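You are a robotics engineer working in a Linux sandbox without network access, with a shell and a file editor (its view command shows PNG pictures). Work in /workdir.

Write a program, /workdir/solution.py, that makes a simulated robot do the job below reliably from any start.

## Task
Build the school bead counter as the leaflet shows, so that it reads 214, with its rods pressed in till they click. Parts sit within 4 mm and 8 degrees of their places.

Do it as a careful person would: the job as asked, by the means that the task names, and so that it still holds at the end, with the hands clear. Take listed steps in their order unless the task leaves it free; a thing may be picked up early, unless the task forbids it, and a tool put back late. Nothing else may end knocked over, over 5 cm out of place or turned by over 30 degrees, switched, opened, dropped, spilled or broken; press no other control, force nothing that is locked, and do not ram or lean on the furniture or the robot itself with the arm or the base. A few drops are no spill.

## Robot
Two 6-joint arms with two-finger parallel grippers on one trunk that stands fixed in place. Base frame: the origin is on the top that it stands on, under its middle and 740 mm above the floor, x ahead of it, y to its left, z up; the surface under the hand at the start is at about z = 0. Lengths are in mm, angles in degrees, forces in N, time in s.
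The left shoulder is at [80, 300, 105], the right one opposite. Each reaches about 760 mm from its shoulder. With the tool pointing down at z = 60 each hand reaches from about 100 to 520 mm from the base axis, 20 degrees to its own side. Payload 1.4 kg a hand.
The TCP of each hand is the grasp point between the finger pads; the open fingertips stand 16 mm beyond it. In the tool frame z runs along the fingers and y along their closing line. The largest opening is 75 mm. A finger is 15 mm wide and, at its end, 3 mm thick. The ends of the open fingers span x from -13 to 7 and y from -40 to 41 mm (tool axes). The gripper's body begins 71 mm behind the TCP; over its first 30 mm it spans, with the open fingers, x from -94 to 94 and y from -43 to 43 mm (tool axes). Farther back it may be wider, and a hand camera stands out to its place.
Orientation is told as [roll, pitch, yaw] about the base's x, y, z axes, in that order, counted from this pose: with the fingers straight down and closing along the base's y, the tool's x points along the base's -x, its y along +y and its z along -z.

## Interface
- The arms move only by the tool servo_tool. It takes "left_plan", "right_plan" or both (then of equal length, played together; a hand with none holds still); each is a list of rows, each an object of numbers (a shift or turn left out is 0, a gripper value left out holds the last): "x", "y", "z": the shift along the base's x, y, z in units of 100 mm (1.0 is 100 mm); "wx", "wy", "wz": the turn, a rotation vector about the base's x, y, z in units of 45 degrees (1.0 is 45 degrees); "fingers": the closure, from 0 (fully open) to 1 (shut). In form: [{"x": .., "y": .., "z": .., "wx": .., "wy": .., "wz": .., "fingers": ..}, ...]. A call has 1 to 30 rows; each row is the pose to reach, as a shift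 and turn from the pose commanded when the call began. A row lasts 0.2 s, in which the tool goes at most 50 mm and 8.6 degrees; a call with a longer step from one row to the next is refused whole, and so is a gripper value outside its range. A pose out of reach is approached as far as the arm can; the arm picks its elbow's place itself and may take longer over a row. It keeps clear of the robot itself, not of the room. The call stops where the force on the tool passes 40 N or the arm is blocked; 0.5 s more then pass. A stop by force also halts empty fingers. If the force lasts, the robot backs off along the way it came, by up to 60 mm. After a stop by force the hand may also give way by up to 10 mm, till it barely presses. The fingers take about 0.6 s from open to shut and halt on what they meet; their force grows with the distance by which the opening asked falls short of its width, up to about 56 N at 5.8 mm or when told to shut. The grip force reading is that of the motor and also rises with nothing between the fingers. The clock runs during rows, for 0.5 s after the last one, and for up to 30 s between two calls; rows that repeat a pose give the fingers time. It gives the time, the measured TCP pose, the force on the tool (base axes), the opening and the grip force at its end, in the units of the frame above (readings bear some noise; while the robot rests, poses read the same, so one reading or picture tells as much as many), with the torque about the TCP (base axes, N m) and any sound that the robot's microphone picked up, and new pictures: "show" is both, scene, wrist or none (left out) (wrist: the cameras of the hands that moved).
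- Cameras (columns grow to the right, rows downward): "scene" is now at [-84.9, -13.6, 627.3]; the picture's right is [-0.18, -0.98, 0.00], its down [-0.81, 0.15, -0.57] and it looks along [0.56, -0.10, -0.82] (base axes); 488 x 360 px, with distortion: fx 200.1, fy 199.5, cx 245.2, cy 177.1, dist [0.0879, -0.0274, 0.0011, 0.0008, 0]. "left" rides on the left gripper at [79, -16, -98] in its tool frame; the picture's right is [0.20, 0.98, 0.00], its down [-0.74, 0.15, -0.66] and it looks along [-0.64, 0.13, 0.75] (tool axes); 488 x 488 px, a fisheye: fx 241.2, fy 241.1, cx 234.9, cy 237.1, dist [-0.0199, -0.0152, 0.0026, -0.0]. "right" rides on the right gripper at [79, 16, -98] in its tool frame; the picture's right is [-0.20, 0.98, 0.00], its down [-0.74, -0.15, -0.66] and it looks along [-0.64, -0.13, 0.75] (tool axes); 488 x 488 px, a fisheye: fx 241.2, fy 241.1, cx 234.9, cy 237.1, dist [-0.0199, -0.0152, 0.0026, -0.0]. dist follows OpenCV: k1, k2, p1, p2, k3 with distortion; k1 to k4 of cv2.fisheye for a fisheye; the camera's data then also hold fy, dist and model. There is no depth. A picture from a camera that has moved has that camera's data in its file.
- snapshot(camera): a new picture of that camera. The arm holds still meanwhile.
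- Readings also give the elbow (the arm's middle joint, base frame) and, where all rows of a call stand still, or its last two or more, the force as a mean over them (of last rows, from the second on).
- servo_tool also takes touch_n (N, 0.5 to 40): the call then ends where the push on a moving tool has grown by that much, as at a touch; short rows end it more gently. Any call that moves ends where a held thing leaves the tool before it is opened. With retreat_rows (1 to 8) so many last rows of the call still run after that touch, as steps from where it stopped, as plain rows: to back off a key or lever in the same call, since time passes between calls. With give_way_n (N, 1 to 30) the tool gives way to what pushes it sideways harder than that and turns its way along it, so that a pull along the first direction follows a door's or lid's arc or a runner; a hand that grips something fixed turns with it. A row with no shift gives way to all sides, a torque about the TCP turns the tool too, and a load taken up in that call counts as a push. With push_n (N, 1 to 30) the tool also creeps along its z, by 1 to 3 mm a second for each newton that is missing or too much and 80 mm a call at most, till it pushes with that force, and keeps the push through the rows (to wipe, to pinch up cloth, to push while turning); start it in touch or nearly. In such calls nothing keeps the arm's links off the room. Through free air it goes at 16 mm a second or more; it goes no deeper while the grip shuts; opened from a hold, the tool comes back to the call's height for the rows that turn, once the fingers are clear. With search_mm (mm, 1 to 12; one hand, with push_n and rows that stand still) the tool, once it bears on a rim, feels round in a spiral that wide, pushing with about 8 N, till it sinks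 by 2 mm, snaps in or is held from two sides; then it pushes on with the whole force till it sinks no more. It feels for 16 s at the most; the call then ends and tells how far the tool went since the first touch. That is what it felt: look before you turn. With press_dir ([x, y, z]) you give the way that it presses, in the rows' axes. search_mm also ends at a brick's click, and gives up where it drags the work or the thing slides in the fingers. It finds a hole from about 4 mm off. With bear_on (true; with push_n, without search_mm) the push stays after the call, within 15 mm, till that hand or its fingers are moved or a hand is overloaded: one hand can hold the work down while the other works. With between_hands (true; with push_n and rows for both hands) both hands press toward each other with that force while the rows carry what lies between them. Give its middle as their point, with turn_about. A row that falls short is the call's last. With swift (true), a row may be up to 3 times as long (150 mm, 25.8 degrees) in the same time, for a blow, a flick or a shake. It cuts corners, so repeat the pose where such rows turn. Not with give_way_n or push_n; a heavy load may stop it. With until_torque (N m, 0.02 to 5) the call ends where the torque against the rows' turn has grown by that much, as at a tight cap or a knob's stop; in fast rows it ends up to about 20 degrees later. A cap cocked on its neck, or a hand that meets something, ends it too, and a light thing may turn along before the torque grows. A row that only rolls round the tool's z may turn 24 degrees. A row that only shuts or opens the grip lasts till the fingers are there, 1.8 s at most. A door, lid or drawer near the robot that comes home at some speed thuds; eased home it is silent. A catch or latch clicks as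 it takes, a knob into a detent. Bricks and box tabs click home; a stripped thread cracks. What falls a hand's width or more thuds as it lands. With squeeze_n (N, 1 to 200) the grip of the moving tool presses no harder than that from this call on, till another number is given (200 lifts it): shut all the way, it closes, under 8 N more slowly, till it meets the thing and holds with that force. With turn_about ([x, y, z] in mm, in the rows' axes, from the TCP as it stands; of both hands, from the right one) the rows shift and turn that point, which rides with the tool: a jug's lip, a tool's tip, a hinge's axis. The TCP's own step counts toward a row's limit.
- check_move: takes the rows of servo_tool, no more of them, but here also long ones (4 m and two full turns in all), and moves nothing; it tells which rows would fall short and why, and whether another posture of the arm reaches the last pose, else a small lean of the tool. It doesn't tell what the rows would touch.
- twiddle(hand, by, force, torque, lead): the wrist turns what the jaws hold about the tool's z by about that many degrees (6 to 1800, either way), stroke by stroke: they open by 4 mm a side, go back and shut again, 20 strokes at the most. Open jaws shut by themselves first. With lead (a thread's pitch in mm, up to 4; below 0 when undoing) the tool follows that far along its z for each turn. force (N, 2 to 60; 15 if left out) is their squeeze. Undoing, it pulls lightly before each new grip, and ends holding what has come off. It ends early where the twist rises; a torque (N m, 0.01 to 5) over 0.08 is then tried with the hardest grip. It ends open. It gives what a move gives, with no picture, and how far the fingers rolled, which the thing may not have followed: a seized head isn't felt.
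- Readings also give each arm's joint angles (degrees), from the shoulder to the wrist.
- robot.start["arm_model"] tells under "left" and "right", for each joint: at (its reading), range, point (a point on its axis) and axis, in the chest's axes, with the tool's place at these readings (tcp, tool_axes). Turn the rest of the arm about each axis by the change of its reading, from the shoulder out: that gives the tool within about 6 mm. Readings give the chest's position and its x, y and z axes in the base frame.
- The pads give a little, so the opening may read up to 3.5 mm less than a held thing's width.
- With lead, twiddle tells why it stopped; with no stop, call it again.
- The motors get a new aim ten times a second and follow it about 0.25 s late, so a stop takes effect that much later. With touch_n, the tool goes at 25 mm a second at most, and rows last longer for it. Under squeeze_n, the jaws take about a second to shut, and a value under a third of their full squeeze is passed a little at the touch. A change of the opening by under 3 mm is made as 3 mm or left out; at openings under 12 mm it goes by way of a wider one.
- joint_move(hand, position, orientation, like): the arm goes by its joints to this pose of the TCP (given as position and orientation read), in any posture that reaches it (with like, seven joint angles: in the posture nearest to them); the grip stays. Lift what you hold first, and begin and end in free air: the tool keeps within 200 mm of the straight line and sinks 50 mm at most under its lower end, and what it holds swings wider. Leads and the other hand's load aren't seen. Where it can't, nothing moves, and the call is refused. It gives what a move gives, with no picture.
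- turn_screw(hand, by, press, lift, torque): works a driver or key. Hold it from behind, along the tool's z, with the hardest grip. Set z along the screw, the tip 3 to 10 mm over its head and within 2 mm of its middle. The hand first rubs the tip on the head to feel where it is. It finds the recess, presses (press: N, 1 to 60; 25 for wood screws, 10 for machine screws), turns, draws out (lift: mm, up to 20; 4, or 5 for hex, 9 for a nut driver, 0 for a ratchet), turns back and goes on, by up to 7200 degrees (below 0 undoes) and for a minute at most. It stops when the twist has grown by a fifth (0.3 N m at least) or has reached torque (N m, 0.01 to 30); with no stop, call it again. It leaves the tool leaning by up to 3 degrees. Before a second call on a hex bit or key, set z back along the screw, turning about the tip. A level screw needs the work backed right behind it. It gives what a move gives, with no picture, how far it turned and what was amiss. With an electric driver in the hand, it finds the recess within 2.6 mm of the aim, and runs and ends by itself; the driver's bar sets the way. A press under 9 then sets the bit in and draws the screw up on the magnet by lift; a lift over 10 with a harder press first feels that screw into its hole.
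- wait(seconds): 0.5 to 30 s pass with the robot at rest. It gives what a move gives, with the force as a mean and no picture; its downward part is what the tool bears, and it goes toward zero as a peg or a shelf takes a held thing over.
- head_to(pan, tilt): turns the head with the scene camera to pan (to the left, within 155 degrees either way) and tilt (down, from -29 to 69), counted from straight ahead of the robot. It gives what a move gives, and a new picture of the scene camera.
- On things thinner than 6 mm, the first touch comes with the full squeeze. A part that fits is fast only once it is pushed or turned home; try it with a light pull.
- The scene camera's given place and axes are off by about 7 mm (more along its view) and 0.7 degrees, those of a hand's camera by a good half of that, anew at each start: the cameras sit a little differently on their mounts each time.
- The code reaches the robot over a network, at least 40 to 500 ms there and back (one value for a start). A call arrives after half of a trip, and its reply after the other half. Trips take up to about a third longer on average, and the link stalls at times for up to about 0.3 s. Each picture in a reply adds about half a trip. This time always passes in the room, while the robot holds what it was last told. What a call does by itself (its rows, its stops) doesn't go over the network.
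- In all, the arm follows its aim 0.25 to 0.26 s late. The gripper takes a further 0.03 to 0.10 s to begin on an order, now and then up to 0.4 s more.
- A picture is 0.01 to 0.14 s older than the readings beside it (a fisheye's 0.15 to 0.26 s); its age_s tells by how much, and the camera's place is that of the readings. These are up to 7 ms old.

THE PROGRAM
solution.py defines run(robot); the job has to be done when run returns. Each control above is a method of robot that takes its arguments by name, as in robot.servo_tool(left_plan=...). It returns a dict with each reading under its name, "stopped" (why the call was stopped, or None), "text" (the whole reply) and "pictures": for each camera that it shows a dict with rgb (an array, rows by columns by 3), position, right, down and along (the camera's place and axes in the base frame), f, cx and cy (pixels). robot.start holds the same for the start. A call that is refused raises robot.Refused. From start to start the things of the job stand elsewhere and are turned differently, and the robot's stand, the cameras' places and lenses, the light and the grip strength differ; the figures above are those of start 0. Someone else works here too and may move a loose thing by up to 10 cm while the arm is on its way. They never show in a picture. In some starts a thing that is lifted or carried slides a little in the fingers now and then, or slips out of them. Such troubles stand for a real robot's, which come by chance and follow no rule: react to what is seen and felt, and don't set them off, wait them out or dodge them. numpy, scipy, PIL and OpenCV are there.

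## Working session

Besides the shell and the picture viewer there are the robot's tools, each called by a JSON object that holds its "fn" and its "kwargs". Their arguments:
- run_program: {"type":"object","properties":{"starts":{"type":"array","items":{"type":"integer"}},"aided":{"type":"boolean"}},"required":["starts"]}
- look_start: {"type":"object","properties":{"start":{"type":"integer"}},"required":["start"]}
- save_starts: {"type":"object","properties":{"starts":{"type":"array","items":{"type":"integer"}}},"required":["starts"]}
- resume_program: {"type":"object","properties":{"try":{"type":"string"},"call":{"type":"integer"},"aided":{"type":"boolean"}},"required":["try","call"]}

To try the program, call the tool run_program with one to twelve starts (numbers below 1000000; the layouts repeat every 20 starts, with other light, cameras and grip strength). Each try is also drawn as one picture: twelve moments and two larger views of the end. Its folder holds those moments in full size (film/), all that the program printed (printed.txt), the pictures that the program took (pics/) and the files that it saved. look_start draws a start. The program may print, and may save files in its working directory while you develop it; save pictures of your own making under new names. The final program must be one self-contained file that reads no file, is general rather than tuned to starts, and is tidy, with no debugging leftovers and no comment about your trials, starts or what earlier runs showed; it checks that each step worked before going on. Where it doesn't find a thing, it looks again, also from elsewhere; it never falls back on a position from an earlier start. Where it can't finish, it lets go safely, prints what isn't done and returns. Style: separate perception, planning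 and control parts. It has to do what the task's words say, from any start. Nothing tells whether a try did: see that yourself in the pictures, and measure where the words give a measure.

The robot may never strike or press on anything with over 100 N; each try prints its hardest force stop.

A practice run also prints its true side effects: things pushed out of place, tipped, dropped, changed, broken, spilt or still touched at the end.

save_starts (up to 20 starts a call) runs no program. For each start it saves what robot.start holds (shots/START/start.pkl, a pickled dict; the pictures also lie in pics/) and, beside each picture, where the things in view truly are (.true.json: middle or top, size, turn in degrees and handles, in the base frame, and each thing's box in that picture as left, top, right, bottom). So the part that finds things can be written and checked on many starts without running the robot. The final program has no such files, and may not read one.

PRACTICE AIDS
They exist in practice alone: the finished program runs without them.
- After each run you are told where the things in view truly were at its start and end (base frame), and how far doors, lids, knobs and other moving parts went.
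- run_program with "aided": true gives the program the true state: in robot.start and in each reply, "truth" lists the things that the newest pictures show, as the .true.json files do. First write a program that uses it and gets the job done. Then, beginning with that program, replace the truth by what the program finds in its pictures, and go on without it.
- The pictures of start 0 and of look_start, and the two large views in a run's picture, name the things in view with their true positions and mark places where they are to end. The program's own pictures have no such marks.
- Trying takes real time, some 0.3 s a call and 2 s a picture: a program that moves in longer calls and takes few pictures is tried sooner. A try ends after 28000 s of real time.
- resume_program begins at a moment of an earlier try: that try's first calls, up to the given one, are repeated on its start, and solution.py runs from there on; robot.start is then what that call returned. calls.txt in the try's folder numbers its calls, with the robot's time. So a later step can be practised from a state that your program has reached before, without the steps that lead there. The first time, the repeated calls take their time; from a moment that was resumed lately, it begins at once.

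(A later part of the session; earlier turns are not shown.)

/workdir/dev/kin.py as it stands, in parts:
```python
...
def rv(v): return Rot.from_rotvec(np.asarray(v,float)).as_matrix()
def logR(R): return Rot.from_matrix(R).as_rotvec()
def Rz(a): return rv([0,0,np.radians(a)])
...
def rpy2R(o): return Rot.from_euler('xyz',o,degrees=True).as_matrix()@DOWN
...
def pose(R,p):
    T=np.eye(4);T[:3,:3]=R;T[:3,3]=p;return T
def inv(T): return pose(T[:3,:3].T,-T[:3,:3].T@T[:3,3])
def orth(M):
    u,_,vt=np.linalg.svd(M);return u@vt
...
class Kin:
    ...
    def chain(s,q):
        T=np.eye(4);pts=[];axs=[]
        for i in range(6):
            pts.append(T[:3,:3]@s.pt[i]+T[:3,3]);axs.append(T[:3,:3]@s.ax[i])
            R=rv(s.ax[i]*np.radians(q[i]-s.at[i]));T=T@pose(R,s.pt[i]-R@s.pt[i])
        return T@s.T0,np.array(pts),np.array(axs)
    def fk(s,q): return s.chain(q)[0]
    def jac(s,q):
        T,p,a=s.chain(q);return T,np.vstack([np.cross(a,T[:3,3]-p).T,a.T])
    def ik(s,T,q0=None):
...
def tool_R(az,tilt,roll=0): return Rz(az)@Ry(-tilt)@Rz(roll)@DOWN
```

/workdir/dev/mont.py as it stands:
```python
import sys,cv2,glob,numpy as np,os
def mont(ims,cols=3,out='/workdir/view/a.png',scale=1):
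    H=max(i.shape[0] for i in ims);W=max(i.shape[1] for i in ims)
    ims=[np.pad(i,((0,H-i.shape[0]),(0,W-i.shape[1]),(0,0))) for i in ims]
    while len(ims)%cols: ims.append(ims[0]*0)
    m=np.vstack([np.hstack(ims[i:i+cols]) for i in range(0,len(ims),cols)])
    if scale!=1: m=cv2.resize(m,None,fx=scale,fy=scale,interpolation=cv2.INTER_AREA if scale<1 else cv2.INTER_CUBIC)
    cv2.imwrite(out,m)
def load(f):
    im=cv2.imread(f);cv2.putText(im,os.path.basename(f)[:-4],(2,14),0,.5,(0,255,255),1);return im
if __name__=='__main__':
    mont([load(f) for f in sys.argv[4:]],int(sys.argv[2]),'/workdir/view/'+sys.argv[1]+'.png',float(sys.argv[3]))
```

View /workdir/view/a.png

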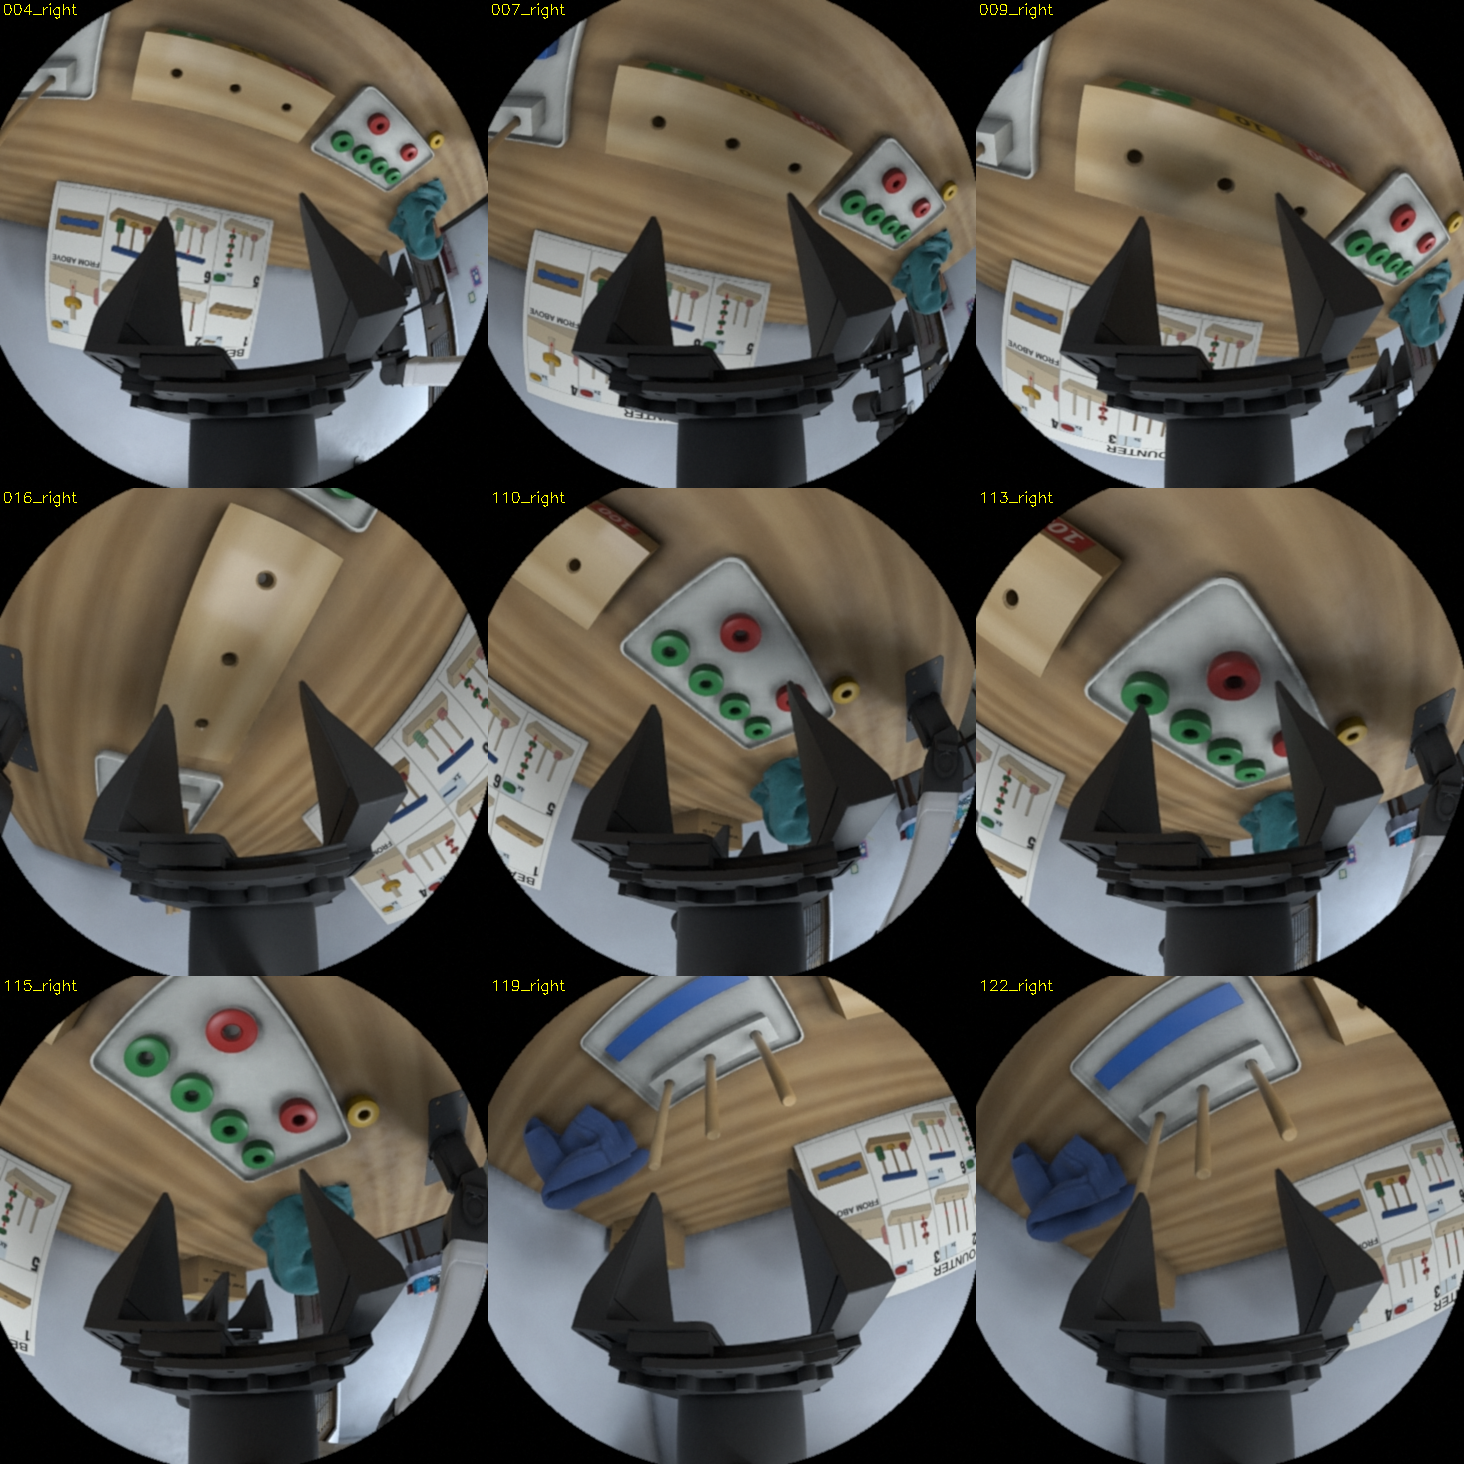

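View /workdir/view/b.png

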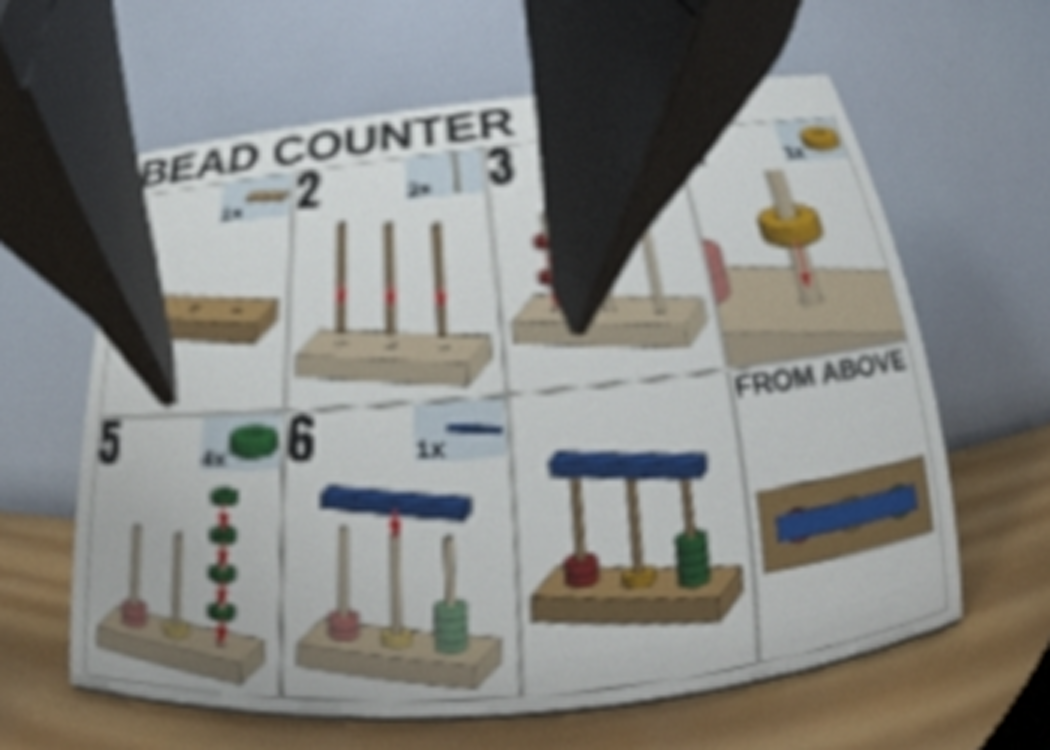

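```bash
cd /workdir/dev && cat > cam.py <<'EOF'
import cv2
from scipy.ndimage import map_coordinates
class Cam:
    def __init__(s,pic):
        s.rgb=pic['rgb'];s.f=np.array([pic['f'],pic['fy']]);s.c=np.array([pic['cx'],pic['cy']]);s.k=np.array(pic['dist'],float);s.fish=pic['model']=='fisheye'
        s.T=pose(orth(np.array([pic['right'],pic['down'],pic['along']]).T),pic['position']);s.T0=s.T.copy()
    def pix(s,X):
        X=np.asarray(X,float)
        if s.fish:
            r=np.hypot(X[...,0],X[...,1])+1e-9;t=np.arctan2(r,X[...,2]);t2=t*t;k=s.k
            d=t*(1+t2*(k[0]+t2*(k[1]+t2*(k[2]+t2*k[3]))))
            return X[...,:2]*(d/r)[...,None]*s.f+s.c
        x=X[...,0]/X[...,2];y=X[...,1]/X[...,2];r2=x*x+y*y;k=s.k;g=1+r2*(k[0]+r2*(k[1]+r2*k[4]))
        return np.stack([x*g+2*k[2]*x*y+k[3]*(r2+2*x*x),y*g+k[2]*(r2+2*y*y)+2*k[3]*x*y],-1)*s.f+s.c
    def proj(s,P,T=None):
        T=s.T if T is None else T
        return s.pix((np.asarray(P,float)-T[:3,3])@T[:3,:3])
    def rays_cam(s,uv):
        m=(np.asarray(uv,float)-s.c)/s.f;k=s.k
        if s.fish:
            d=np.hypot(m[...,0],m[...,1])+1e-9;t=d.copy()
            for _ in range(8):
                t2=t*t;t=d/(1+t2*(k[0]+t2*(k[1]+t2*(k[2]+t2*k[3]))))
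            return np.concatenate([m*(np.sin(t)/d)[...,None],np.cos(t)[...,None]],-1)
        x=m.copy()
        for _ in range(12):
            x=x+m-(s.pix(np.concatenate([x,np.ones(x.shape[:-1]+(1,))],-1))-s.c)/s.f
        v=np.concatenate([x,np.ones(x.shape[:-1]+(1,))],-1);return v/np.linalg.norm(v,axis=-1,keepdims=True)
    def rays(s,uv): return s.rays_cam(uv)@s.T[:3,:3].T
    def on_plane(s,uv,z):
        d=s.rays(uv);return s.T[:3,3]+d*((z-s.T[2,3])/d[...,2])[...,None]
def circle(c,r,n=24):
    a=np.linspace(0,2*np.pi,n,endpoint=False);return np.asarray(c,float)+r*np.c_[np.cos(a),np.sin(a),0*a]
def seg(a,b,n=12): return np.linspace(a,b,n)
EOF
cat > lib.py <<'EOF'
import os
_d=os.path.dirname(os.path.abspath(__file__))
for _f in ['kin','cam','explib']: exec(open(f'{_d}/{_f}.py').read())
from mont import mont
import glob,json,sys
def loadlog(n): return pickle.load(open(glob.glob(f'/workdir/runs/{n:03d}_*/log.pkl')[0],'rb'))
def shots(log,cam):
    last={};out=[]
    for i,(n,kw,rep) in enumerate(log):
        last.update({k:v for k,v in rep.items() if k not in('pictures',)})
        if cam in (rep.get('pictures') or {}): out.append((i,n,Cam(rep['pictures'][cam]),dict(last)))
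    return out
def draw(im,uv,col=(0,255,255),sc=1,closed=False):
    cv2.polylines(im,[np.round(((np.asarray(uv)+.5)*sc-.5)*16).astype(np.int32)],closed,col,1,cv2.LINE_AA,4)
def truth_curves(things):
    C=[]
    for t in things:
        n=t['name'];c=np.array(t['centre'],float)
        if n in('bead counter base','blue top rail'):
            R=Rz(t['yaw']);a,b,h=np.array(t['size'])/2;k=[c+R@[sx*a,sy*b,h] for sx,sy in[(1,1),(-1,1),(-1,-1),(1,-1)]]
            C+=[seg(k[i],k[(i+1)%4]) for i in range(4)]
            if 'base' in n: C+=[circle(c+R@[x,0,h],5.5) for x in(-55,0,55)]
        elif n.endswith(' bead'): C+=[circle(c,17),circle(c+[0,0,6.5],6)]
        elif n.endswith('counter rod'): C+=[seg(c-[0,0,75],c+[0,0,75]),circle(c+[0,0,75],5)]
    return C
EOF
python3 -c "
from lib import *
log=loadlog(3);S=shots(log,'right');things=json.load(open('../shots/14/pics/000_scene.true.json'))['things']
print([ (t['name'],t.keys()) for t in log[4][2]['truth']][:2], log[4][2]['truth'][0]); print(log[3][2]['text'])
ims=[]
for k in [1,3,6,8,17,21]:
    i,n,c,l=S[k];im=c.rgb[...,::-1].copy()
    for cu in truth_curves(things): draw(im,c.proj(cu))
    ims.append(im)
mont(ims)
"
```

```text
[('bead counter base', dict_keys(['name', 'centre', 'size', 'yaw', 'tilt', 'foot_top_z'])), ('red bead', dict_keys(['name', 'centre', 'size', 'yaw', 'tilt', 'foot_top_z']))] {'name': 'bead counter base', 'centre': [282.0, -141.0, 15.0], 'size': [200.0, 80.0, 30.0], 'yaw': -87.0, 'tilt': 0, 'foot_top_z': [0.0, 30.0]}
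time_s: 4.0
left_position: [397.6, 295.8, 109.8]
left_orientation: [-0.5, 1.1, 0.0]
left_contact_force: [0.1, 0.6, 0.3]
left_torque: [0.0, -0.01, -0.01]
left_grip_width: 75.0
left_finger_force: 0.1
left_joint angles: [0.4, 25.5, 0.0, 76.9, 78.7, 89.5, 0.4]
left_elbow: [193.8, 298.9, 343.2]
right_position: [281.0, -141.1, 199.6]
right_orientation: [0.3, -24.8, 35.5]
right_contact_force: [-0.4, 0.1, -0.7]
right_torque: [0.0, -0.01, 0.03]
right_grip_width: 75.0
right_finger_force: 0.2
right_joint angles: [35.5, -11.0, 0.0, 98.1, 68.1, 89.7, 0.0]
right_elbow: [35.0, -318.1, 363.9]
right joints allow a turn about the tool's z of: [120.0, -120.0]
chest position: [-0.1, -0.1, 105.0]
chest axes: [[1.0, 0.0, 0.0], [0.0, 1.0, 0.0], [0.0, 0.0, 1.0]]
head pan, tilt: [-22.7, 60.6]
```

View /workdir/view/a.png

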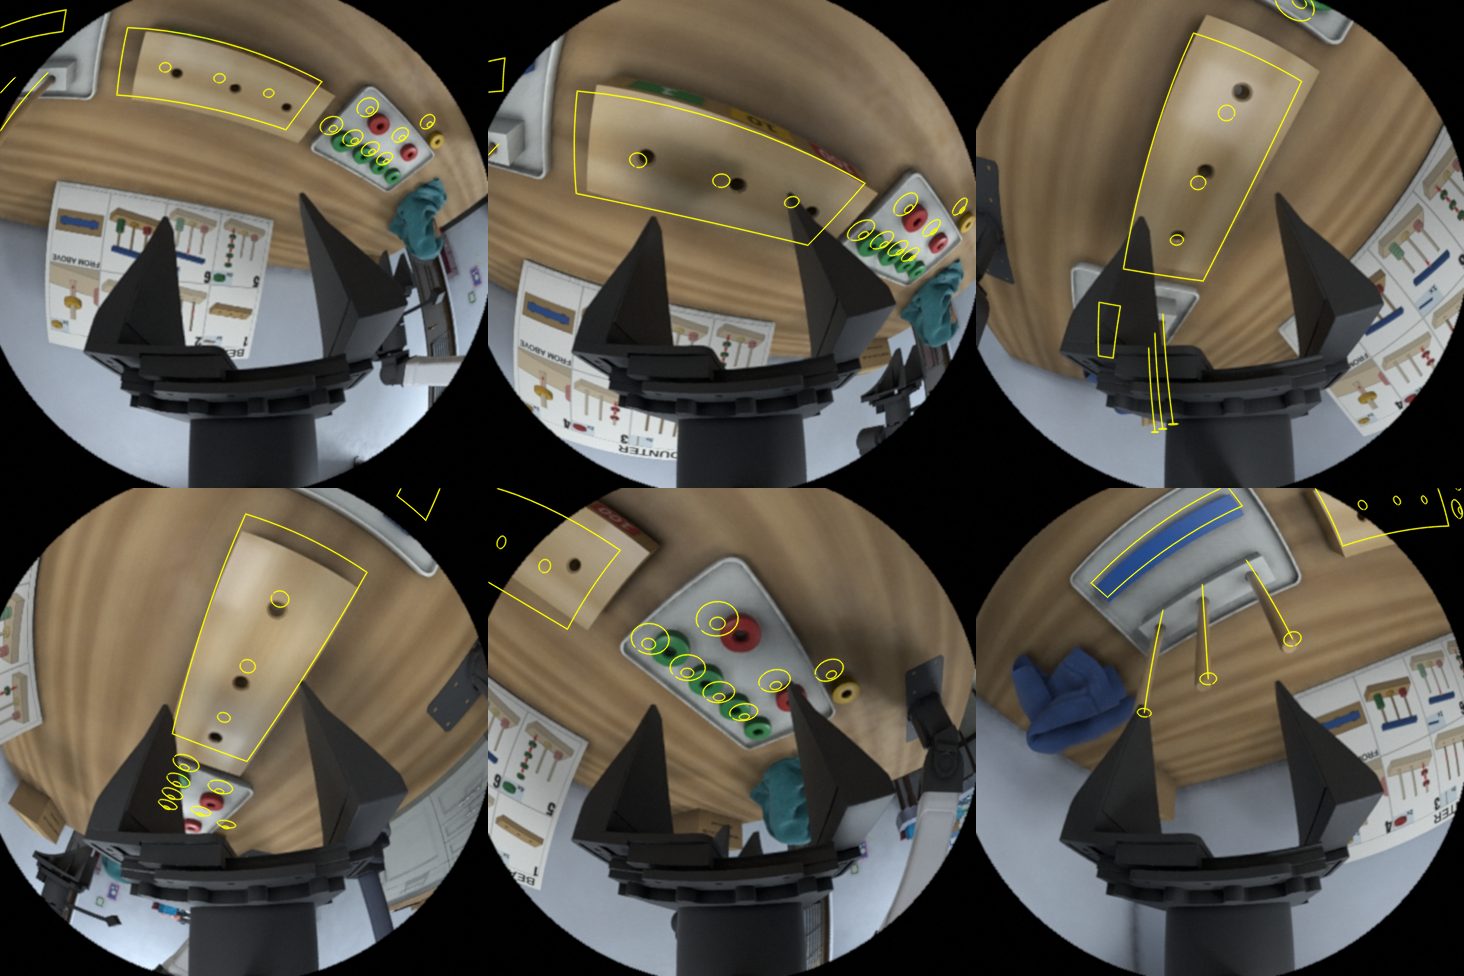

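```bash
cd /workdir/dev && python3 -c "
from lib import *
P='/workdir/runs/003_start14/pics/'
def crop(f,x,y,r=40,sc=6):
    im=cv2.imread(P+f+'_right.png')[y-r:y+r,x-r:x+r];im=np.clip(im*1.4,0,255).astype(np.uint8)
    return cv2.resize(im,None,fx=sc,fy=sc,interpolation=cv2.INTER_CUBIC)
mont([crop('113',257,188),crop('115',232,55),crop('016',265,92),crop('122',300,140),crop('122',275,90),crop('009',158,156)])
"
```

```text
(no output)
```

View /workdir/view/a.png

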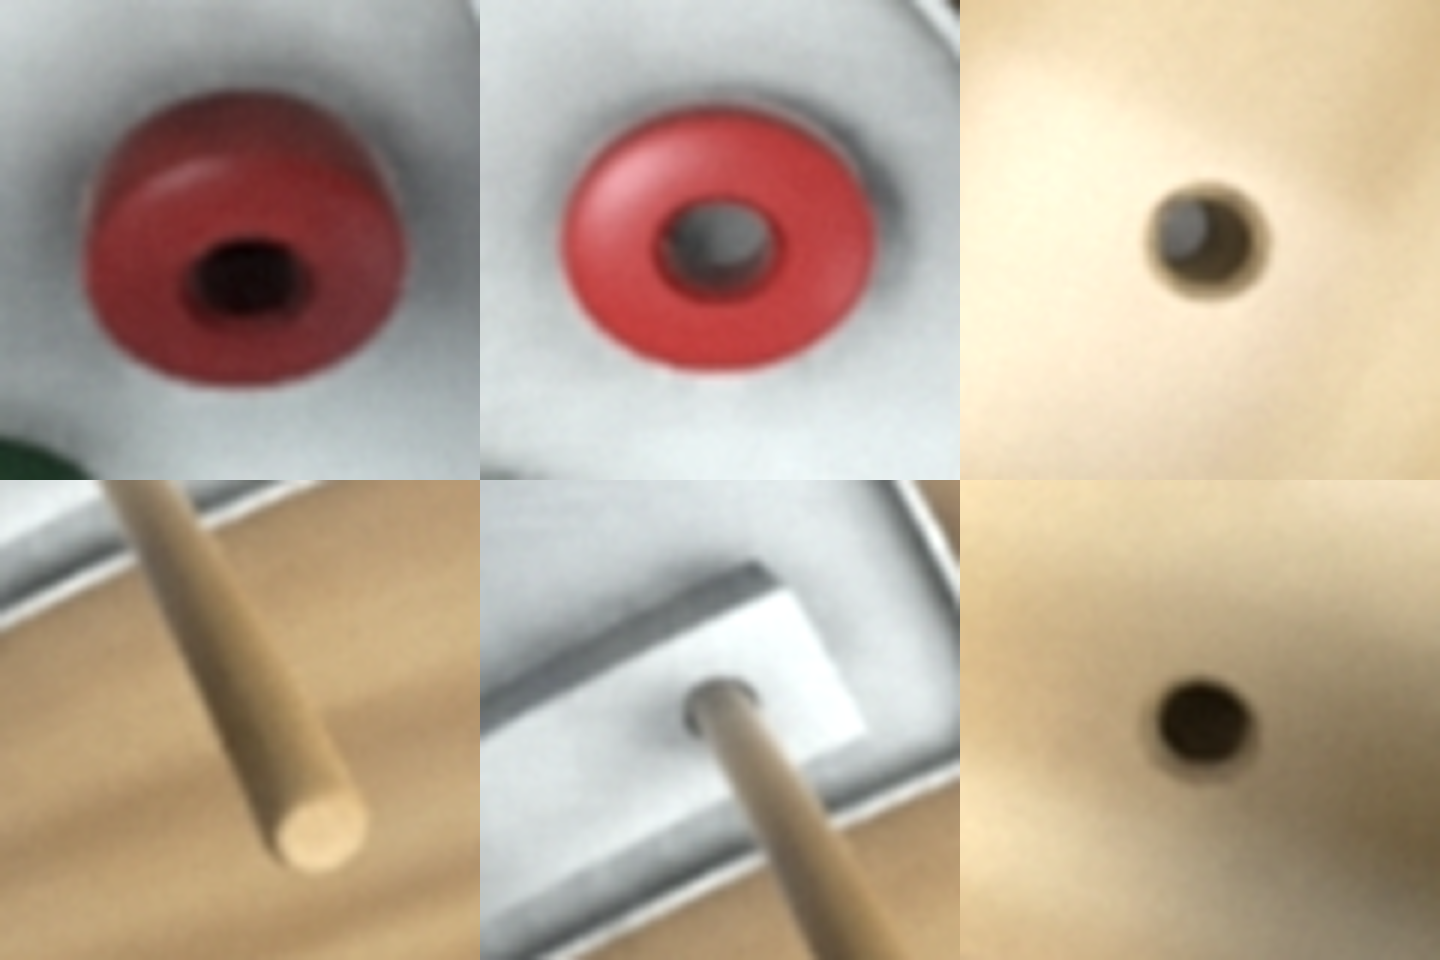

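```bash
cd /workdir/dev && cat > calib.py <<'EOF'
from lib import *
from scipy.optimize import least_squares
def blobs(c):
    rgb=cv2.GaussianBlur(c.rgb,(0,0),.7);hsv=cv2.cvtColor(rgb,cv2.COLOR_RGB2HSV).astype(float);H,S,V=hsv[...,0]*2,hsv[...,1]/255,hsv[...,2]
    out=[]
    for name,m in [('red',((H<12)|(H>340))&(S>.45)&(V>40)),('green',(H>110)&(H<160)&(S>.35)&(V>25)),('yellow',(H>38)&(H<60)&(S>.62)&(V>60))]:
        cs,_=cv2.findContours(m.astype(np.uint8),cv2.RETR_EXTERNAL,cv2.CHAIN_APPROX_NONE)
        for k in cs:
            a=cv2.contourArea(k)
            if a>60 and a/cv2.contourArea(cv2.convexHull(k))>.9:
                M=cv2.moments(k);out.append((name,np.array([M['m10'],M['m01']])/M['m00']))
    g=rgb.astype(np.float32).mean(2);bg=cv2.morphologyEx(g,cv2.MORPH_CLOSE,cv2.getStructuringElement(2,(25,25)))
    n,lab,st,ce=cv2.connectedComponentsWithStats(((g<.6*bg)&(bg>50)).astype(np.uint8))
    for i in range(1,n):
        x,y,w,h,a=st[i]
        if 12<a<500 and a>.6*w*h and max(w,h)<2*min(w,h):
            ring=cv2.dilate((lab==i).astype(np.uint8),np.ones((7,7)))>cv2.dilate((lab==i).astype(np.uint8),np.ones((4,4)))
            if ((H[ring]>20)&(H[ring]<50)&(S[ring]<.62)&(S[ring]>.15)).mean()>.9: out.append(('hole',ce[i]))
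    return out
def upd(T,x): return pose(rv(x[3:6])@T[:3,:3],T[:3,3]+x[:3])
def edges(img,uv,n,reach):
    s=np.arange(-reach-1,reach+1.01,.5);t=np.c_[-n[:,1],n[:,0]];prof=0
    for o in(-1.5,0,1.5):
        p=uv[:,None]+s[None,:,None]*n[:,None]+o*t[:,None]
        prof=prof+cv2.remap(img,p[...,0].astype(np.float32),p[...,1].astype(np.float32),cv2.INTER_CUBIC)/3
    g=np.linalg.norm(prof[:,2:]-prof[:,:-2],axis=2);s=s[1:-1]
    k=np.argmax((g*np.exp(-.5*(s/reach)**2))[:,1:-1],1)+1;i=np.arange(len(k));a,b,c=g[i,k-1],g[i,k],g[i,k+1]
    off=s[k]+.5*np.clip(.5*(a-c)/np.minimum(a-2*b+c,-1e-6),-1,1)
    return off,b*((b>=a)&(b>=c))
def valid_mask(c):
    g=cv2.GaussianBlur(c.rgb,(0,0),1).astype(int);m=(g.max(2)<75)&(g.max(2)-g.min(2)<14)
    m=cv2.morphologyEx(m.astype(np.uint8),cv2.MORPH_OPEN,np.ones((9,9)))
    return cv2.dilate(m,np.ones((11,11)))==0
BEAD=np.vstack([circle([0,0,z],r,48) for r,z in[(15.5,6.5),(16.6,6),(17,5),(17,-5),(16.6,-6),(15.5,-6.5)]])
def fit_true(c,things):
    pts=[];
    for t in things:
        if t['name']=='bead counter base':
            B=pose(Rz(t['yaw']),t['centre']);pts+=[('hole',B[:3,:3]@[x,0,13.7]+B[:3,3]) for x in(-55,0,55)]
        elif t['name'].endswith(' bead'): pts.append((t['name'].split()[0],np.array(t['centre'])-[0,0,.5]))
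    P=np.array([p for _,p in pts]);bl=blobs(c);best=None;rng=np.random.default_rng(0)
    if len(bl)<3: return None
    U=np.array([u for _,u in bl]);same=np.array([[a==b for b,_ in bl] for a,_ in pts])
    for tr in range(30):
        x=np.r_[rng.normal(0,4,3),rng.normal(0,.05,3)]
        for gate in(25,10,5):
            D=np.linalg.norm(c.proj(P,upd(c.T0,x))[:,None]-U[None],axis=2)+1e3*~same
            j=D.argmin(1);ok=(D.min(1)<gate)&(D.argmin(0)[j]==np.arange(len(P)))
            if ok.sum()<2: break
            x=least_squares(lambda x:np.r_[(c.proj(P[ok],upd(c.T0,x))-U[j[ok]]).ravel(),x[:3]/10,x[3:]/.07],x,x_scale=[1]*3+[.01]*3).x
        sc=np.exp(-(D.min(1)/2.5)**2).sum()
        if best is None or sc>best[0]: best=(sc,x)
    x=best[1];img=cv2.GaussianBlur(np.sqrt(c.rgb.astype(np.float32)*255),(0,0),.6);vm=valid_mask(c)
    k=[B[:3,:3]@[sx*100,sy*40,15]+B[:3,3] for sx,sy in[(1,1),(-1,1),(-1,-1),(1,-1)]]
    E=np.vstack([seg(k[i],k[(i+1)%4],[42,18][i%2])[1:-1] for i in range(4)]);Tn=np.vstack([[(k[(i+1)%4]-k[i])/200]*[40,16][i%2] for i in range(4)])
    a=np.linspace(0,2*np.pi,16,endpoint=False);dirs=np.c_[np.cos(a),np.sin(a)]
    beads=[p+BEAD for n,p in pts if n!='hole'];holes=[circle(p,5.4,48) for n,p in pts if n=='hole']
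    for reach in(5,4,3,2,2):
        T=upd(c.T0,x);uv=c.proj(E,T);d=c.proj(E+Tn,T)-uv;d/=np.linalg.norm(d,axis=1)[:,None];N=[np.c_[-d[:,1],d[:,0]]];UV=[uv];X=[E];gid=[np.zeros(len(E))]
        for gi,b in enumerate(beads+holes):
            u=c.proj(b,T);j=(u@dirs.T).argmax(0);UV.append(u[j]);N.append(dirs);X.append(b[j]);gid.append(np.full(16,gi+1))
        UV,N,X,gid=np.vstack(UV),np.vstack(N),np.vstack(X),np.concatenate(gid).astype(int)
        off,st=edges(img,UV,N,reach);ij=np.clip(np.round(UV).astype(int),0,487)
        ok=vm[ij[:,1],ij[:,0]]&(st>2.5)&(np.abs(UV-244).max(1)<240)&(np.linalg.norm(UV-c.c,axis=1)<240)
        tgt=(UV*N).sum(1)+off
        f=lambda x:((c.proj(X[ok],upd(c.T0,x))*N[ok]).sum(1)-tgt[ok])
        r=least_squares(lambda x:np.r_[f(x)/.4,x[:3]/10,x[3:]/.07],x,x_scale=[1]*3+[.01]*3,loss='cauchy');x=r.x
    c.T=upd(c.T0,x);res=f(x);cov=np.linalg.inv(r.jac.T@r.jac)
    c.dbg=(UV[ok]+off[ok,None]*N[ok],res,gid[ok])
    return x,ok.sum(),np.median(abs(res)),np.sqrt(np.diag(cov))
if __name__=='__main__':
    log=loadlog(3);S=shots(log,'right');things=json.load(open('../shots/14/pics/000_scene.true.json'))['things'];out=[];ims=[]
    for i,n,c,l in S[:20]:
        r=fit_true(c,things)
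        if r is None: continue
        x,m,res,sd=r;Tt=pose(rpy2R(l['right_orientation']),l['right_position']);Ttrue=c.T@inv(c.T0)@Tt
        print(i,np.array(l['right_joint angles'])[J],'dTCP',Ttrue[:3,3]-Tt[:3,3],'rot',np.degrees(x[3:]),m,round(res,2),sd[:3].max().round(2),np.degrees(sd[3:]).max().round(2), [round(np.median(c.dbg[1][c.dbg[2]==g]),1) for g in range(11) if (c.dbg[2]==g).sum()>8 and i in(6,8)])
        out.append((np.array(l['right_joint angles'])[J],c.T0,c.T,Tt,sd))
        im=c.rgb[...,::-1].copy()
        for cu in truth_curves(things): draw(im,c.proj(cu))
        ims.append(im)
    pickle.dump(out,open('cal14.pkl','wb'));mont(ims[1::3][:6])
EOF
time python3 calib.py
```

```text
4 [ 35.5 -11.   98.1  68.1  89.7   0. ] dTCP [ 3.3 -6.8 -6.8] rot [-3.7  1.9  0.5] 190 0.15 0.75 0.2 []
6 [ 35.5  -4.4 108.9  60.2  89.7   0. ] dTCP [ 4.1 -7.4 -4.8] rot [-3.5  1.9  0.7] 170 0.11 0.39 0.14 [np.float64(-0.0), np.float64(0.3), np.float64(0.0)]
8 [ 35.4   1.6 114.1  54.1  89.9  -0.1] dTCP [ 4.8 -5.6 -4.9] rot [-3.4  1.2  0.9] 121 0.15 0.53 0.19 [np.float64(-0.0), np.float64(0.4), np.float64(0.1)]
10 [ 35.4 -11.3 128.2  38.8  90.    0.1] dTCP [  8.9  -5.6 -11.7] rot [-2.7  0.2  2.2] 118 0.35 0.66 0.21 []
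12 [ 29.2  -1.5 113.7  57.5  89.1  38.3] dTCP [ 3.4 -5.5 -8.2] rot [-3.4 -0.6  0.9] 106 0.15 0.56 0.21 []
14 [ 25.5  -7.1 120.2  57.2  88.2  79.6] dTCP [ -3.2 -13.9 -14.4] rot [-2.7 -6.5  0.9] 80 0.06 1.08 0.52 []
16 [ 42.   -1.  113.2  57.9  91.  -38.3] dTCP [ -2.8  -0.8 -12.4] rot [-4.9 -7.4 -0.2] 94 0.31 0.94 0.46 []
18 [ 45.7  -6.9 120.   57.6  91.6 -79.6] dTCP [ 2.6 -2.8 -6. ] rot [-5.5  1.9  1.4] 94 0.14 1.43 0.51 []
20 [ 35.5   0.9 110.9  58.2  90.   -0.4] dTCP [  3.4 -12.4   8.3] rot [5.3 4.5 3.5] 98 0.14 0.97 0.35 []
22 [ 43.9  -9.3 113.4  65.7  89.8  -0.1] dTCP [  6.4 -10.6  -4.7] rot [-3.2  1.2  1.1] 111 0.08 0.86 0.2 []
24 [31.   7.5 96.9 64.9 89.7 -0.7] dTCP [ 3.6 -6.3 -3.9] rot [-3.2  2.3  1.1] 183 0.12 0.6 0.19 []
26 [ 44.1   3.  102.9  54.8  89.1  17.1] dTCP [ 7.  -9.6 -6.7] rot [-4.   1.4  0.6] 165 0.13 0.37 0.14 []
28 [ 31.8 -12.8 105.8  66.9  91.1 -16.4] dTCP [ 2.3 -5.1 -5.6] rot [-3.6  2.3  0.6] 182 0.12 0.75 0.23 []
30 [ 35.5  -8.  101.7  66.6  90.1   0. ] dTCP [ 3.8 -8.3 -5.7] rot [-3.6  1.8  0.5] 174 0.1 0.63 0.19 []
32 [ 35.8 -25.8 120.3  46.   90.3   0.1] dTCP [ 4.6 -7.3 -9.7] rot [-3.6  1.9  0.2] 174 0.13 0.47 0.14 []
34 [ 35.6  -4.5 109.2  59.9  89.7  -0.2] dTCP [ 4.6 -7.9 -5. ] rot [-3.4  2.   0.7] 171 0.14 0.44 0.17 []
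96 [63.5 21.9 81.  61.5 90.1  0.1] dTCP [ 11.1 -14.6  -1.6] rot [-4.2  2.1  1.2] 97 0.25 0.52 0.19 []
98 [63.6 23.5 91.9 49.1 90.1  0.2] dTCP [  6.5 -18.7  -8.4] rot [-1.1 -3.8  5.8] 50 0.19 0.66 0.22 []
100 [63.9 27.3 72.4 54.9 90.1 -0.1] dTCP [  5.8 -12.3  -8.1] rot [-4.7 -1.5  0.4] 70 0.28 0.73 0.24 []
real	0m11.472s
user	0m11.101s
sys	0m0.418s
```

```bash
cd /workdir/dev && sed -i 's/def fit_true(c,things):/def fit_true(c,things,init=None):/; s/^    x=best\[1\];img=/    x=best[1] if init is None else np.r_[init[:3,3]-c.T0[:3,3],logR(init[:3,:3]@c.T0[:3,:3].T)];img=/; s/for tr in range(30):/for tr in range(30 if init is None else 0):/; s/if len(bl)<3: return None/if len(bl)<3 and init is None: return None/;s/for reach in(5,4,3,2,2)/for reach in(8,6,5,4,3,2,2)/' calib.py && cat > model.py <<'EOF'
from calib import *
def camT(k,q,Tt,Tc,p):
    # joint offsets p[:6] deg, mount p[6:12], base p[12:18], compliance p[18:21]
    T,pt,ax=k.chain(q);g=np.array([0,0,-1.])
    com=[(pt[1]+pt[2])/2,(pt[2]+pt[3])/2,(pt[3]+T[:3,3])/2];ms=[1.4,1.0,1.3]
    tau=np.array([sum(m*9.8*np.cross((c-pt[j])/1000,g)@ax[j] for c,m in list(zip(com,ms))[j-1:]) for j in(1,2,3)])
    dq=p[:6].copy();dq[1:4]+=p[18:21]*tau
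    Tn=pose(rv(np.radians(p[15:18])),p[12:15]+k.pt[0]-rv(np.radians(p[15:18]))@k.pt[0])@k.fk(q+dq)@inv(T)@Tt
    return Tn@inv(Tt)@Tc@pose(rv(np.radians(p[9:12])),p[6:9]),Tn
def fitm(k,data,sig):
    def f(p,raw=False):
        r=[]
        for q,Tc,Tm,Tt,sd in data:
            P,_=camT(k,q,Tt,Tc,p);r.append(np.r_[P[:3,3]-Tm[:3,3],np.degrees(logR(P[:3,:3]@Tm[:3,:3].T))])
        r=np.array(r)
        return r if raw else np.r_[(r/[.7,.7,.7,.2,.2,.2]).ravel(),p/sig]
    p=least_squares(f,np.zeros(21),loss='cauchy').x
    return p,f(p,True)
if __name__=='__main__':
    log=loadlog(3);S=shots(log,'right');things=json.load(open('../shots/14/pics/000_scene.true.json'))['things']
    k=Kin(log[0][2]['arm_model']['right'],np.array([0,0,105.]))
    data=pickle.load(open('cal14.pkl','rb'));data=[data[i] for i in(0,1,2,7,9,10,11,12,13,14,15,16)]
    sig=np.array([3]*6+[4]*3+[.4]*3+[2]*3+[.3]*3+[.3]*3)
    for it in range(2):
        p,r=fitm(k,data,sig);data=[]
        for i,n,c,l in S[1:20]:
            q=np.array(l['right_joint angles'])[J];Tt=pose(rpy2R(l['right_orientation']),l['right_position'])
            x,m,res,sd=fit_true(c,things,camT(k,q,Tt,c.T0,p)[0]);data.append((q,c.T0,c.T,Tt,sd))
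            if it==1: print(i,m,round(res,2),end=' | ')
    pickle.dump(data,open('cal14b.pkl','wb'));print()
    np.set_printoptions(precision=2)
    for name,sg in [('all',sig),('offs+mount',np.array([3]*6+[4]*3+[.4]*3+[1e-3]*9)),('offs+mount+comp',np.array([3]*6+[4]*3+[.4]*3+[1e-3]*6+[1]*3)),('wide',np.array([3]*6+[10]*3+[5]*3+[10]*3+[3]*3+[1]*3))]:
        p,r=fitm(k,data,sg);print(name,p[:6],p[6:12],p[12:18],p[18:],'rms',np.sqrt((r**2).mean(0)))
    for d,x in zip(data,r): print(d[0],x)
EOF
time python3 model.py
```

```text
4 178 0.11 | 6 176 0.11 | 8 155 0.12 | 10 145 0.16 | 12 118 0.1 | 14 104 0.06 | 16 136 0.12 | 18 111 0.07 | 20 150 0.11 | 22 116 0.09 | 24 183 0.12 | 26 168 0.14 | 28 179 0.11 | 30 183 0.11 | 32 168 0.13 | 34 169 0.12 | 96 96 0.19 | 98 75 0.25 | 100 65 0.23 | 
all [ 0.71 -1.06 -0.06  3.8   1.82 -0.43] [0.78 0.77 3.15 0.12 0.27 0.15] [15.08  1.75 -4.02 -0.16 -0.08  0.01] [0.12 0.05 0.44] rms [1.4  1.05 0.73 0.24 0.51 0.15]
offs+mount [-0.84  2.   -2.15  3.7   1.73 -1.88] [ 1.2  -1.22  6.5   0.08  0.39  0.13] [ 0.  0. -0. -0.  0. -0.] [-0.  0.  0.] rms [1.56 2.47 2.04 0.38 0.46 0.16]
offs+mount+comp [-0.83  1.8  -9.38  3.78  1.76 -1.86] [ 1.25 -1.87  6.62  0.1   0.43  0.13] [ 0.  0. -0. -0.  0. -0.] [ 0.06  1.57 -0.54] rms [1.48 2.37 2.4  0.36 0.47 0.16]
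wide [ 0.36 -0.98  0.36  3.89  1.76 -0.11] [ 0.05  0.93  3.11  0.1   0.52 -0.04] [15.63  1.87 -4.54 -0.18 -0.23  0.35] [ 0.12 -0.04  0.53] rms [1.42 1.03 0.72 0.23 0.51 0.15]
[ 35.5 -11.   98.1  68.1  89.7   0. ] [-0.37 -0.57 -0.42  0.01 -0.19  0.1 ]
[ 35.5  -4.4 108.9  60.2  89.7   0. ] [ 0.24 -0.28 -0.02  0.01 -0.01  0.09]
[ 35.4   1.6 114.1  54.1  89.9  -0.1] [ 0.08 -0.08  0.07 -0.08  0.02  0.06]
[ 35.4 -11.3 128.2  38.8  90.    0.1] [-0.32  0.15  0.77 -0.11  0.05 -0.12]
[ 29.2  -1.5 113.7  57.5  89.1  38.3] [ 0.57 -0.32  0.19  0.13  0.27 -0.1 ]
[ 25.5  -7.1 120.2  57.2  88.2  79.6] [-0.07 -0.04 -0.79  0.05 -0.09 -0.18]
[ 42.   -1.  113.2  57.9  91.  -38.3] [ 2.06  0.14  1.44 -0.16  0.69  0.18]
[ 45.7  -6.9 120.   57.6  91.6 -79.6] [ 2.31 -2.08 -0.3   0.17  0.48 -0.05]
[ 35.5   0.9 110.9  58.2  90.   -0.4] [ 0.21 -0.37  0.13  0.09 -0.07  0.02]
[ 43.9  -9.3 113.4  65.7  89.8  -0.1] [-0.05  2.06  1.44 -0.44  0.08 -0.09]
[31.   7.5 96.9 64.9 89.7 -0.7] [-0.33  0.35 -0.21 -0.11 -0.12 -0.11]
[ 44.1   3.  102.9  54.8  89.1  17.1] [-0.88 -0.02 -0.3   0.17 -0.01  0.15]
[ 31.8 -12.8 105.8  66.9  91.1 -16.4] [ 0.13 -1.75 -0.24  0.14 -0.21  0.06]
[ 35.5  -8.  101.7  66.6  90.1   0. ] [0.32 0.52 0.18 0.01 0.09 0.15]
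[ 35.8 -25.8 120.3  46.   90.3   0.1] [-0.15  0.54  0.03 -0.03  0.04 -0.09]
[ 35.6  -4.5 109.2  59.9  89.7  -0.2] [-0.21 -0.04 -0.06 -0.04 -0.09  0.15]
[63.5 21.9 81.  61.5 90.1  0.1] [ 0.14  1.12  0.46 -0.22  0.59 -0.34]
[63.6 23.5 91.9 49.1 90.1  0.2] [-1.63 -1.7  -1.93  0.79 -0.2  -0.29]
[63.9 27.3 72.4 54.9 90.1 -0.1] [ 4.92  1.7   0.11 -0.01  1.9   0.06]
real	0m54.487s
user	0m53.879s
sys	0m0.659s
```

```bash
cd /workdir/dev && cat > reach.py <<'EOF'
from lib import *
s=pickle.load(open('../shots/1/start.pkl','rb'))
k=Kin(s['arm_model']['right'],np.array([0,0,105.]))
for z in [18,188]:
  print('z',z)
  for tilt in [-40,-30,-20,-10,10,20,30]:
    print(' tilt %3d'%tilt,end=': ')
    for d in [0,30,50,60,70,80,90,100,110,120,130]:
        ok=[];q=np.array([0,25,75,60,90,-d*.9])
        for r in range(140,640,20):
            q,e=k.ik(pose(tool_R(d,tilt),[60+r,-300,z]),q)
            if e<1 and (q-k.rng[:,0]).min()>3 and (k.rng[:,1]-q).min()>3 and q[2]>12: ok.append(r)
        print(f'd{d}:{min(ok)}-{max(ok)}' if ok else f'd{d}:-',end=' ')
    print()
EOF
time python3 reach.py
```

```text
z 18
 tilt -40: d0:140-220 d30:140-240 d50:140-280 d60:140-320 d70:140-360 d80:140-420 d90:140-460 d100:140-520 d110:140-560 d120:140-600 d130:140-380 
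 tilt -30: d0:140-260 d30:140-300 d50:140-340 d60:140-360 d70:140-400 d80:140-440 d90:140-480 d100:140-520 d110:140-560 d120:140-580 d130:140-360 
 tilt -20: d0:140-340 d30:140-360 d50:140-380 d60:140-400 d70:140-440 d80:140-460 d90:140-480 d100:140-520 d110:140-540 d120:140-560 d130:140-300 
 tilt -10: d0:140-400 d30:140-400 d50:140-420 d60:140-440 d70:140-460 d80:140-480 d90:140-500 d100:140-520 d110:140-520 d120:140-540 d130:140-240 
 tilt  10: d0:140-500 d30:140-500 d50:140-500 d60:140-500 d70:140-500 d80:140-500 d90:140-500 d100:140-500 d110:140-480 d120:140-140 d130:- 
 tilt  20: d0:140-540 d30:140-540 d50:140-520 d60:140-520 d70:140-520 d80:140-500 d90:140-500 d100:140-480 d110:240-460 d120:- d130:- 
 tilt  30: d0:140-580 d30:140-580 d50:140-560 d60:140-540 d70:140-520 d80:140-520 d90:140-480 d100:220-460 d110:- d120:- d130:- 
z 188
 tilt -40: d0:- d30:- d50:- d60:- d70:- d80:- d90:- d100:- d110:260-440 d120:220-520 d130:200-380 
 tilt -30: d0:- d30:- d50:- d60:- d70:- d80:- d90:- d100:- d110:260-420 d120:220-480 d130:200-360 
 tilt -20: d0:- d30:- d50:- d60:- d70:- d80:- d90:- d100:- d110:280-360 d120:240-420 d130:220-300 
 tilt -10: d0:- d30:- d50:- d60:- d70:- d80:- d90:- d100:- d110:- d120:280-340 d130:- 
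 tilt  10: d0:180-340 d30:180-320 d50:220-300 d60:- d70:- d80:- d90:- d100:- d110:- d120:- d130:- 
 tilt  20: d0:140-440 d30:140-420 d50:180-400 d60:200-360 d70:280-280 d80:- d90:- d100:- d110:- d120:- d130:- 
 tilt  30: d0:140-500 d30:140-480 d50:160-460 d60:200-420 d70:260-360 d80:- d90:- d100:- d110:- d120:- d130:- 
real	0m42.227s
user	0m41.936s
sys	0m0.114s
```

```bash
cd /workdir/dev && cat > fastkin.py <<'EOF'
from lib import *
s=pickle.load(open('../shots/1/start.pkl','rb'))
k=Kin(s['arm_model']['right'],np.array([0,0,105.]))
k.rng[3,1]=130
for i in range(20):
    t=json.load(open(f'../shots/{i}/pics/000_scene.true.json'))['things'];b=[x for x in t if 'base' in x['name']][0]
    c=np.array(b['centre']);d=c[:2]-[60,-300];az=np.degrees(np.arctan2(d[1],d[0]));dl=(b['yaw']-az+90)%180-90
    e=c[:2]-[60,300];azl=np.degrees(np.arctan2(e[1],e[0]))
    res=[]
    for flip in(0,180):
      for tilt in(-30,-15,0,15,25,35):
        for off in(-25,0,25):
          h=az+dl+flip;p=np.array([c[0],c[1],182])+Rz(h)@[off,0,0]
          dd=(h-az+180)%360-180
          if abs(dd)>135: continue
          q,er=k.ik(pose(tool_R(h,tilt),p),[az,10,80,70,90,-dd*.9])
          if er<1 and abs(q[5])<115: res.append((round(q[3],1),flip,tilt,off))
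    res.sort();r0=[r for r in res if r[3]==0]
    far=[(int(np.hypot(*(np.array(x['centre'][:2])-[60,-300])))) for x in t if x['name'].endswith(' bead')]
    print(i,'rR %d delta %d | rL %d deltaL %d'%(np.hypot(*d),dl,np.hypot(*e),(b['yaw']-azl+90)%180-90),[float(v) for v in res[0]],[float(v) for v in r0[0]],far)
EOF
python3 fastkin.py
```

```text
0 rR 204 delta -51 | rL 532 deltaL 47 [72.1, 0.0, 35.0, 25.0] [77.1, 0.0, 35.0, 0.0] [457, 326, 501, 517, 417, 372, 331]
1 rR 269 delta 25 | rL 516 deltaL -60 [55.3, 0.0, 35.0, 25.0] [57.6, 0.0, 35.0, 0.0] [582, 448, 423, 546, 463, 484, 508]
2 rR 292 delta 69 | rL 363 deltaL 21 [77.6, 0.0, 35.0, 25.0] [80.7, 180.0, -30.0, 0.0] [600, 484, 529, 513, 590, 529, 486]
3 rR 307 delta -57 | rL 388 deltaL 61 [69.0, 0.0, 35.0, 25.0] [72.0, 0.0, 35.0, 0.0] [524, 468, 515, 646, 574, 509, 464]
4 rR 273 delta -31 | rL 488 deltaL 68 [57.1, 0.0, 35.0, 25.0] [59.6, 0.0, 35.0, 0.0] [450, 393, 569, 492, 525, 441, 401]
5 rR 284 delta -3 | rL 484 deltaL -83 [50.9, 0.0, 35.0, 25.0] [52.5, 0.0, 35.0, 0.0] [480, 393, 436, 585, 482, 441, 401]
6 rR 241 delta 58 | rL 462 deltaL -8 [72.3, 0.0, 35.0, 25.0] [76.5, 0.0, 35.0, 0.0] [465, 373, 541, 505, 461, 417, 374]
7 rR 252 delta -77 | rL 499 deltaL 23 [83.6, 180.0, -30.0, -25.0] [86.4, 180.0, -15.0, 0.0] [422, 393, 436, 552, 570, 441, 401]
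8 rR 234 delta -57 | rL 447 deltaL 62 [72.4, 0.0, 35.0, 25.0] [76.8, 0.0, 35.0, 0.0] [497, 393, 436, 434, 523, 441, 401]
9 rR 268 delta -83 | rL 442 deltaL 29 [86.0, 180.0, -30.0, -25.0] [87.5, 180.0, -15.0, 0.0] [530, 420, 467, 552, 606, 462, 419]
10 rR 220 delta -36 | rL 516 deltaL 64 [63.1, 0.0, 35.0, 25.0] [67.1, 0.0, 35.0, 0.0] [354, 326, 516, 500, 415, 372, 331]
11 rR 254 delta 40 | rL 466 deltaL -30 [61.7, 0.0, 35.0, 25.0] [65.0, 0.0, 35.0, 0.0] [454, 393, 571, 525, 554, 441, 401]
12 rR 185 delta -23 | rL 485 deltaL -83 [63.1, 0.0, 35.0, 25.0] [67.4, 0.0, 35.0, 0.0] [480, 393, 500, 585, 438, 441, 401]
13 rR 244 delta 17 | rL 551 deltaL -73 [55.4, 0.0, 35.0, 25.0] [58.0, 0.0, 35.0, 0.0] [502, 349, 391, 387, 539, 399, 361]
14 rR 273 delta 57 | rL 493 deltaL -23 [69.9, 0.0, 35.0, 25.0] [73.5, 0.0, 35.0, 0.0] [480, 393, 490, 525, 482, 441, 401]
15 rR 279 delta -56 | rL 425 deltaL 57 [69.4, 0.0, 35.0, 25.0] [72.8, 0.0, 35.0, 0.0] [541, 393, 412, 574, 482, 441, 401]
16 rR 284 delta -81 | rL 427 deltaL 32 [84.5, 180.0, -30.0, -25.0] [86.9, 180.0, -15.0, 0.0] [467, 420, 467, 594, 507, 462, 419]
17 rR 238 delta -10 | rL 485 deltaL -83 [54.8, 0.0, 35.0, 25.0] [57.4, 0.0, 35.0, 0.0] [480, 393, 436, 443, 590, 441, 401]
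18 rR 244 delta -80 | rL 464 deltaL 31 [85.4, 0.0, 25.0, 25.0] [87.4, 0.0, 15.0, 0.0] [514, 393, 499, 525, 482, 441, 401]
19 rR 241 delta -13 | rL 417 deltaL -64 [54.9, 0.0, 35.0, 25.0] [57.5, 0.0, 35.0, 0.0] [496, 420, 467, 565, 592, 462, 419]
```

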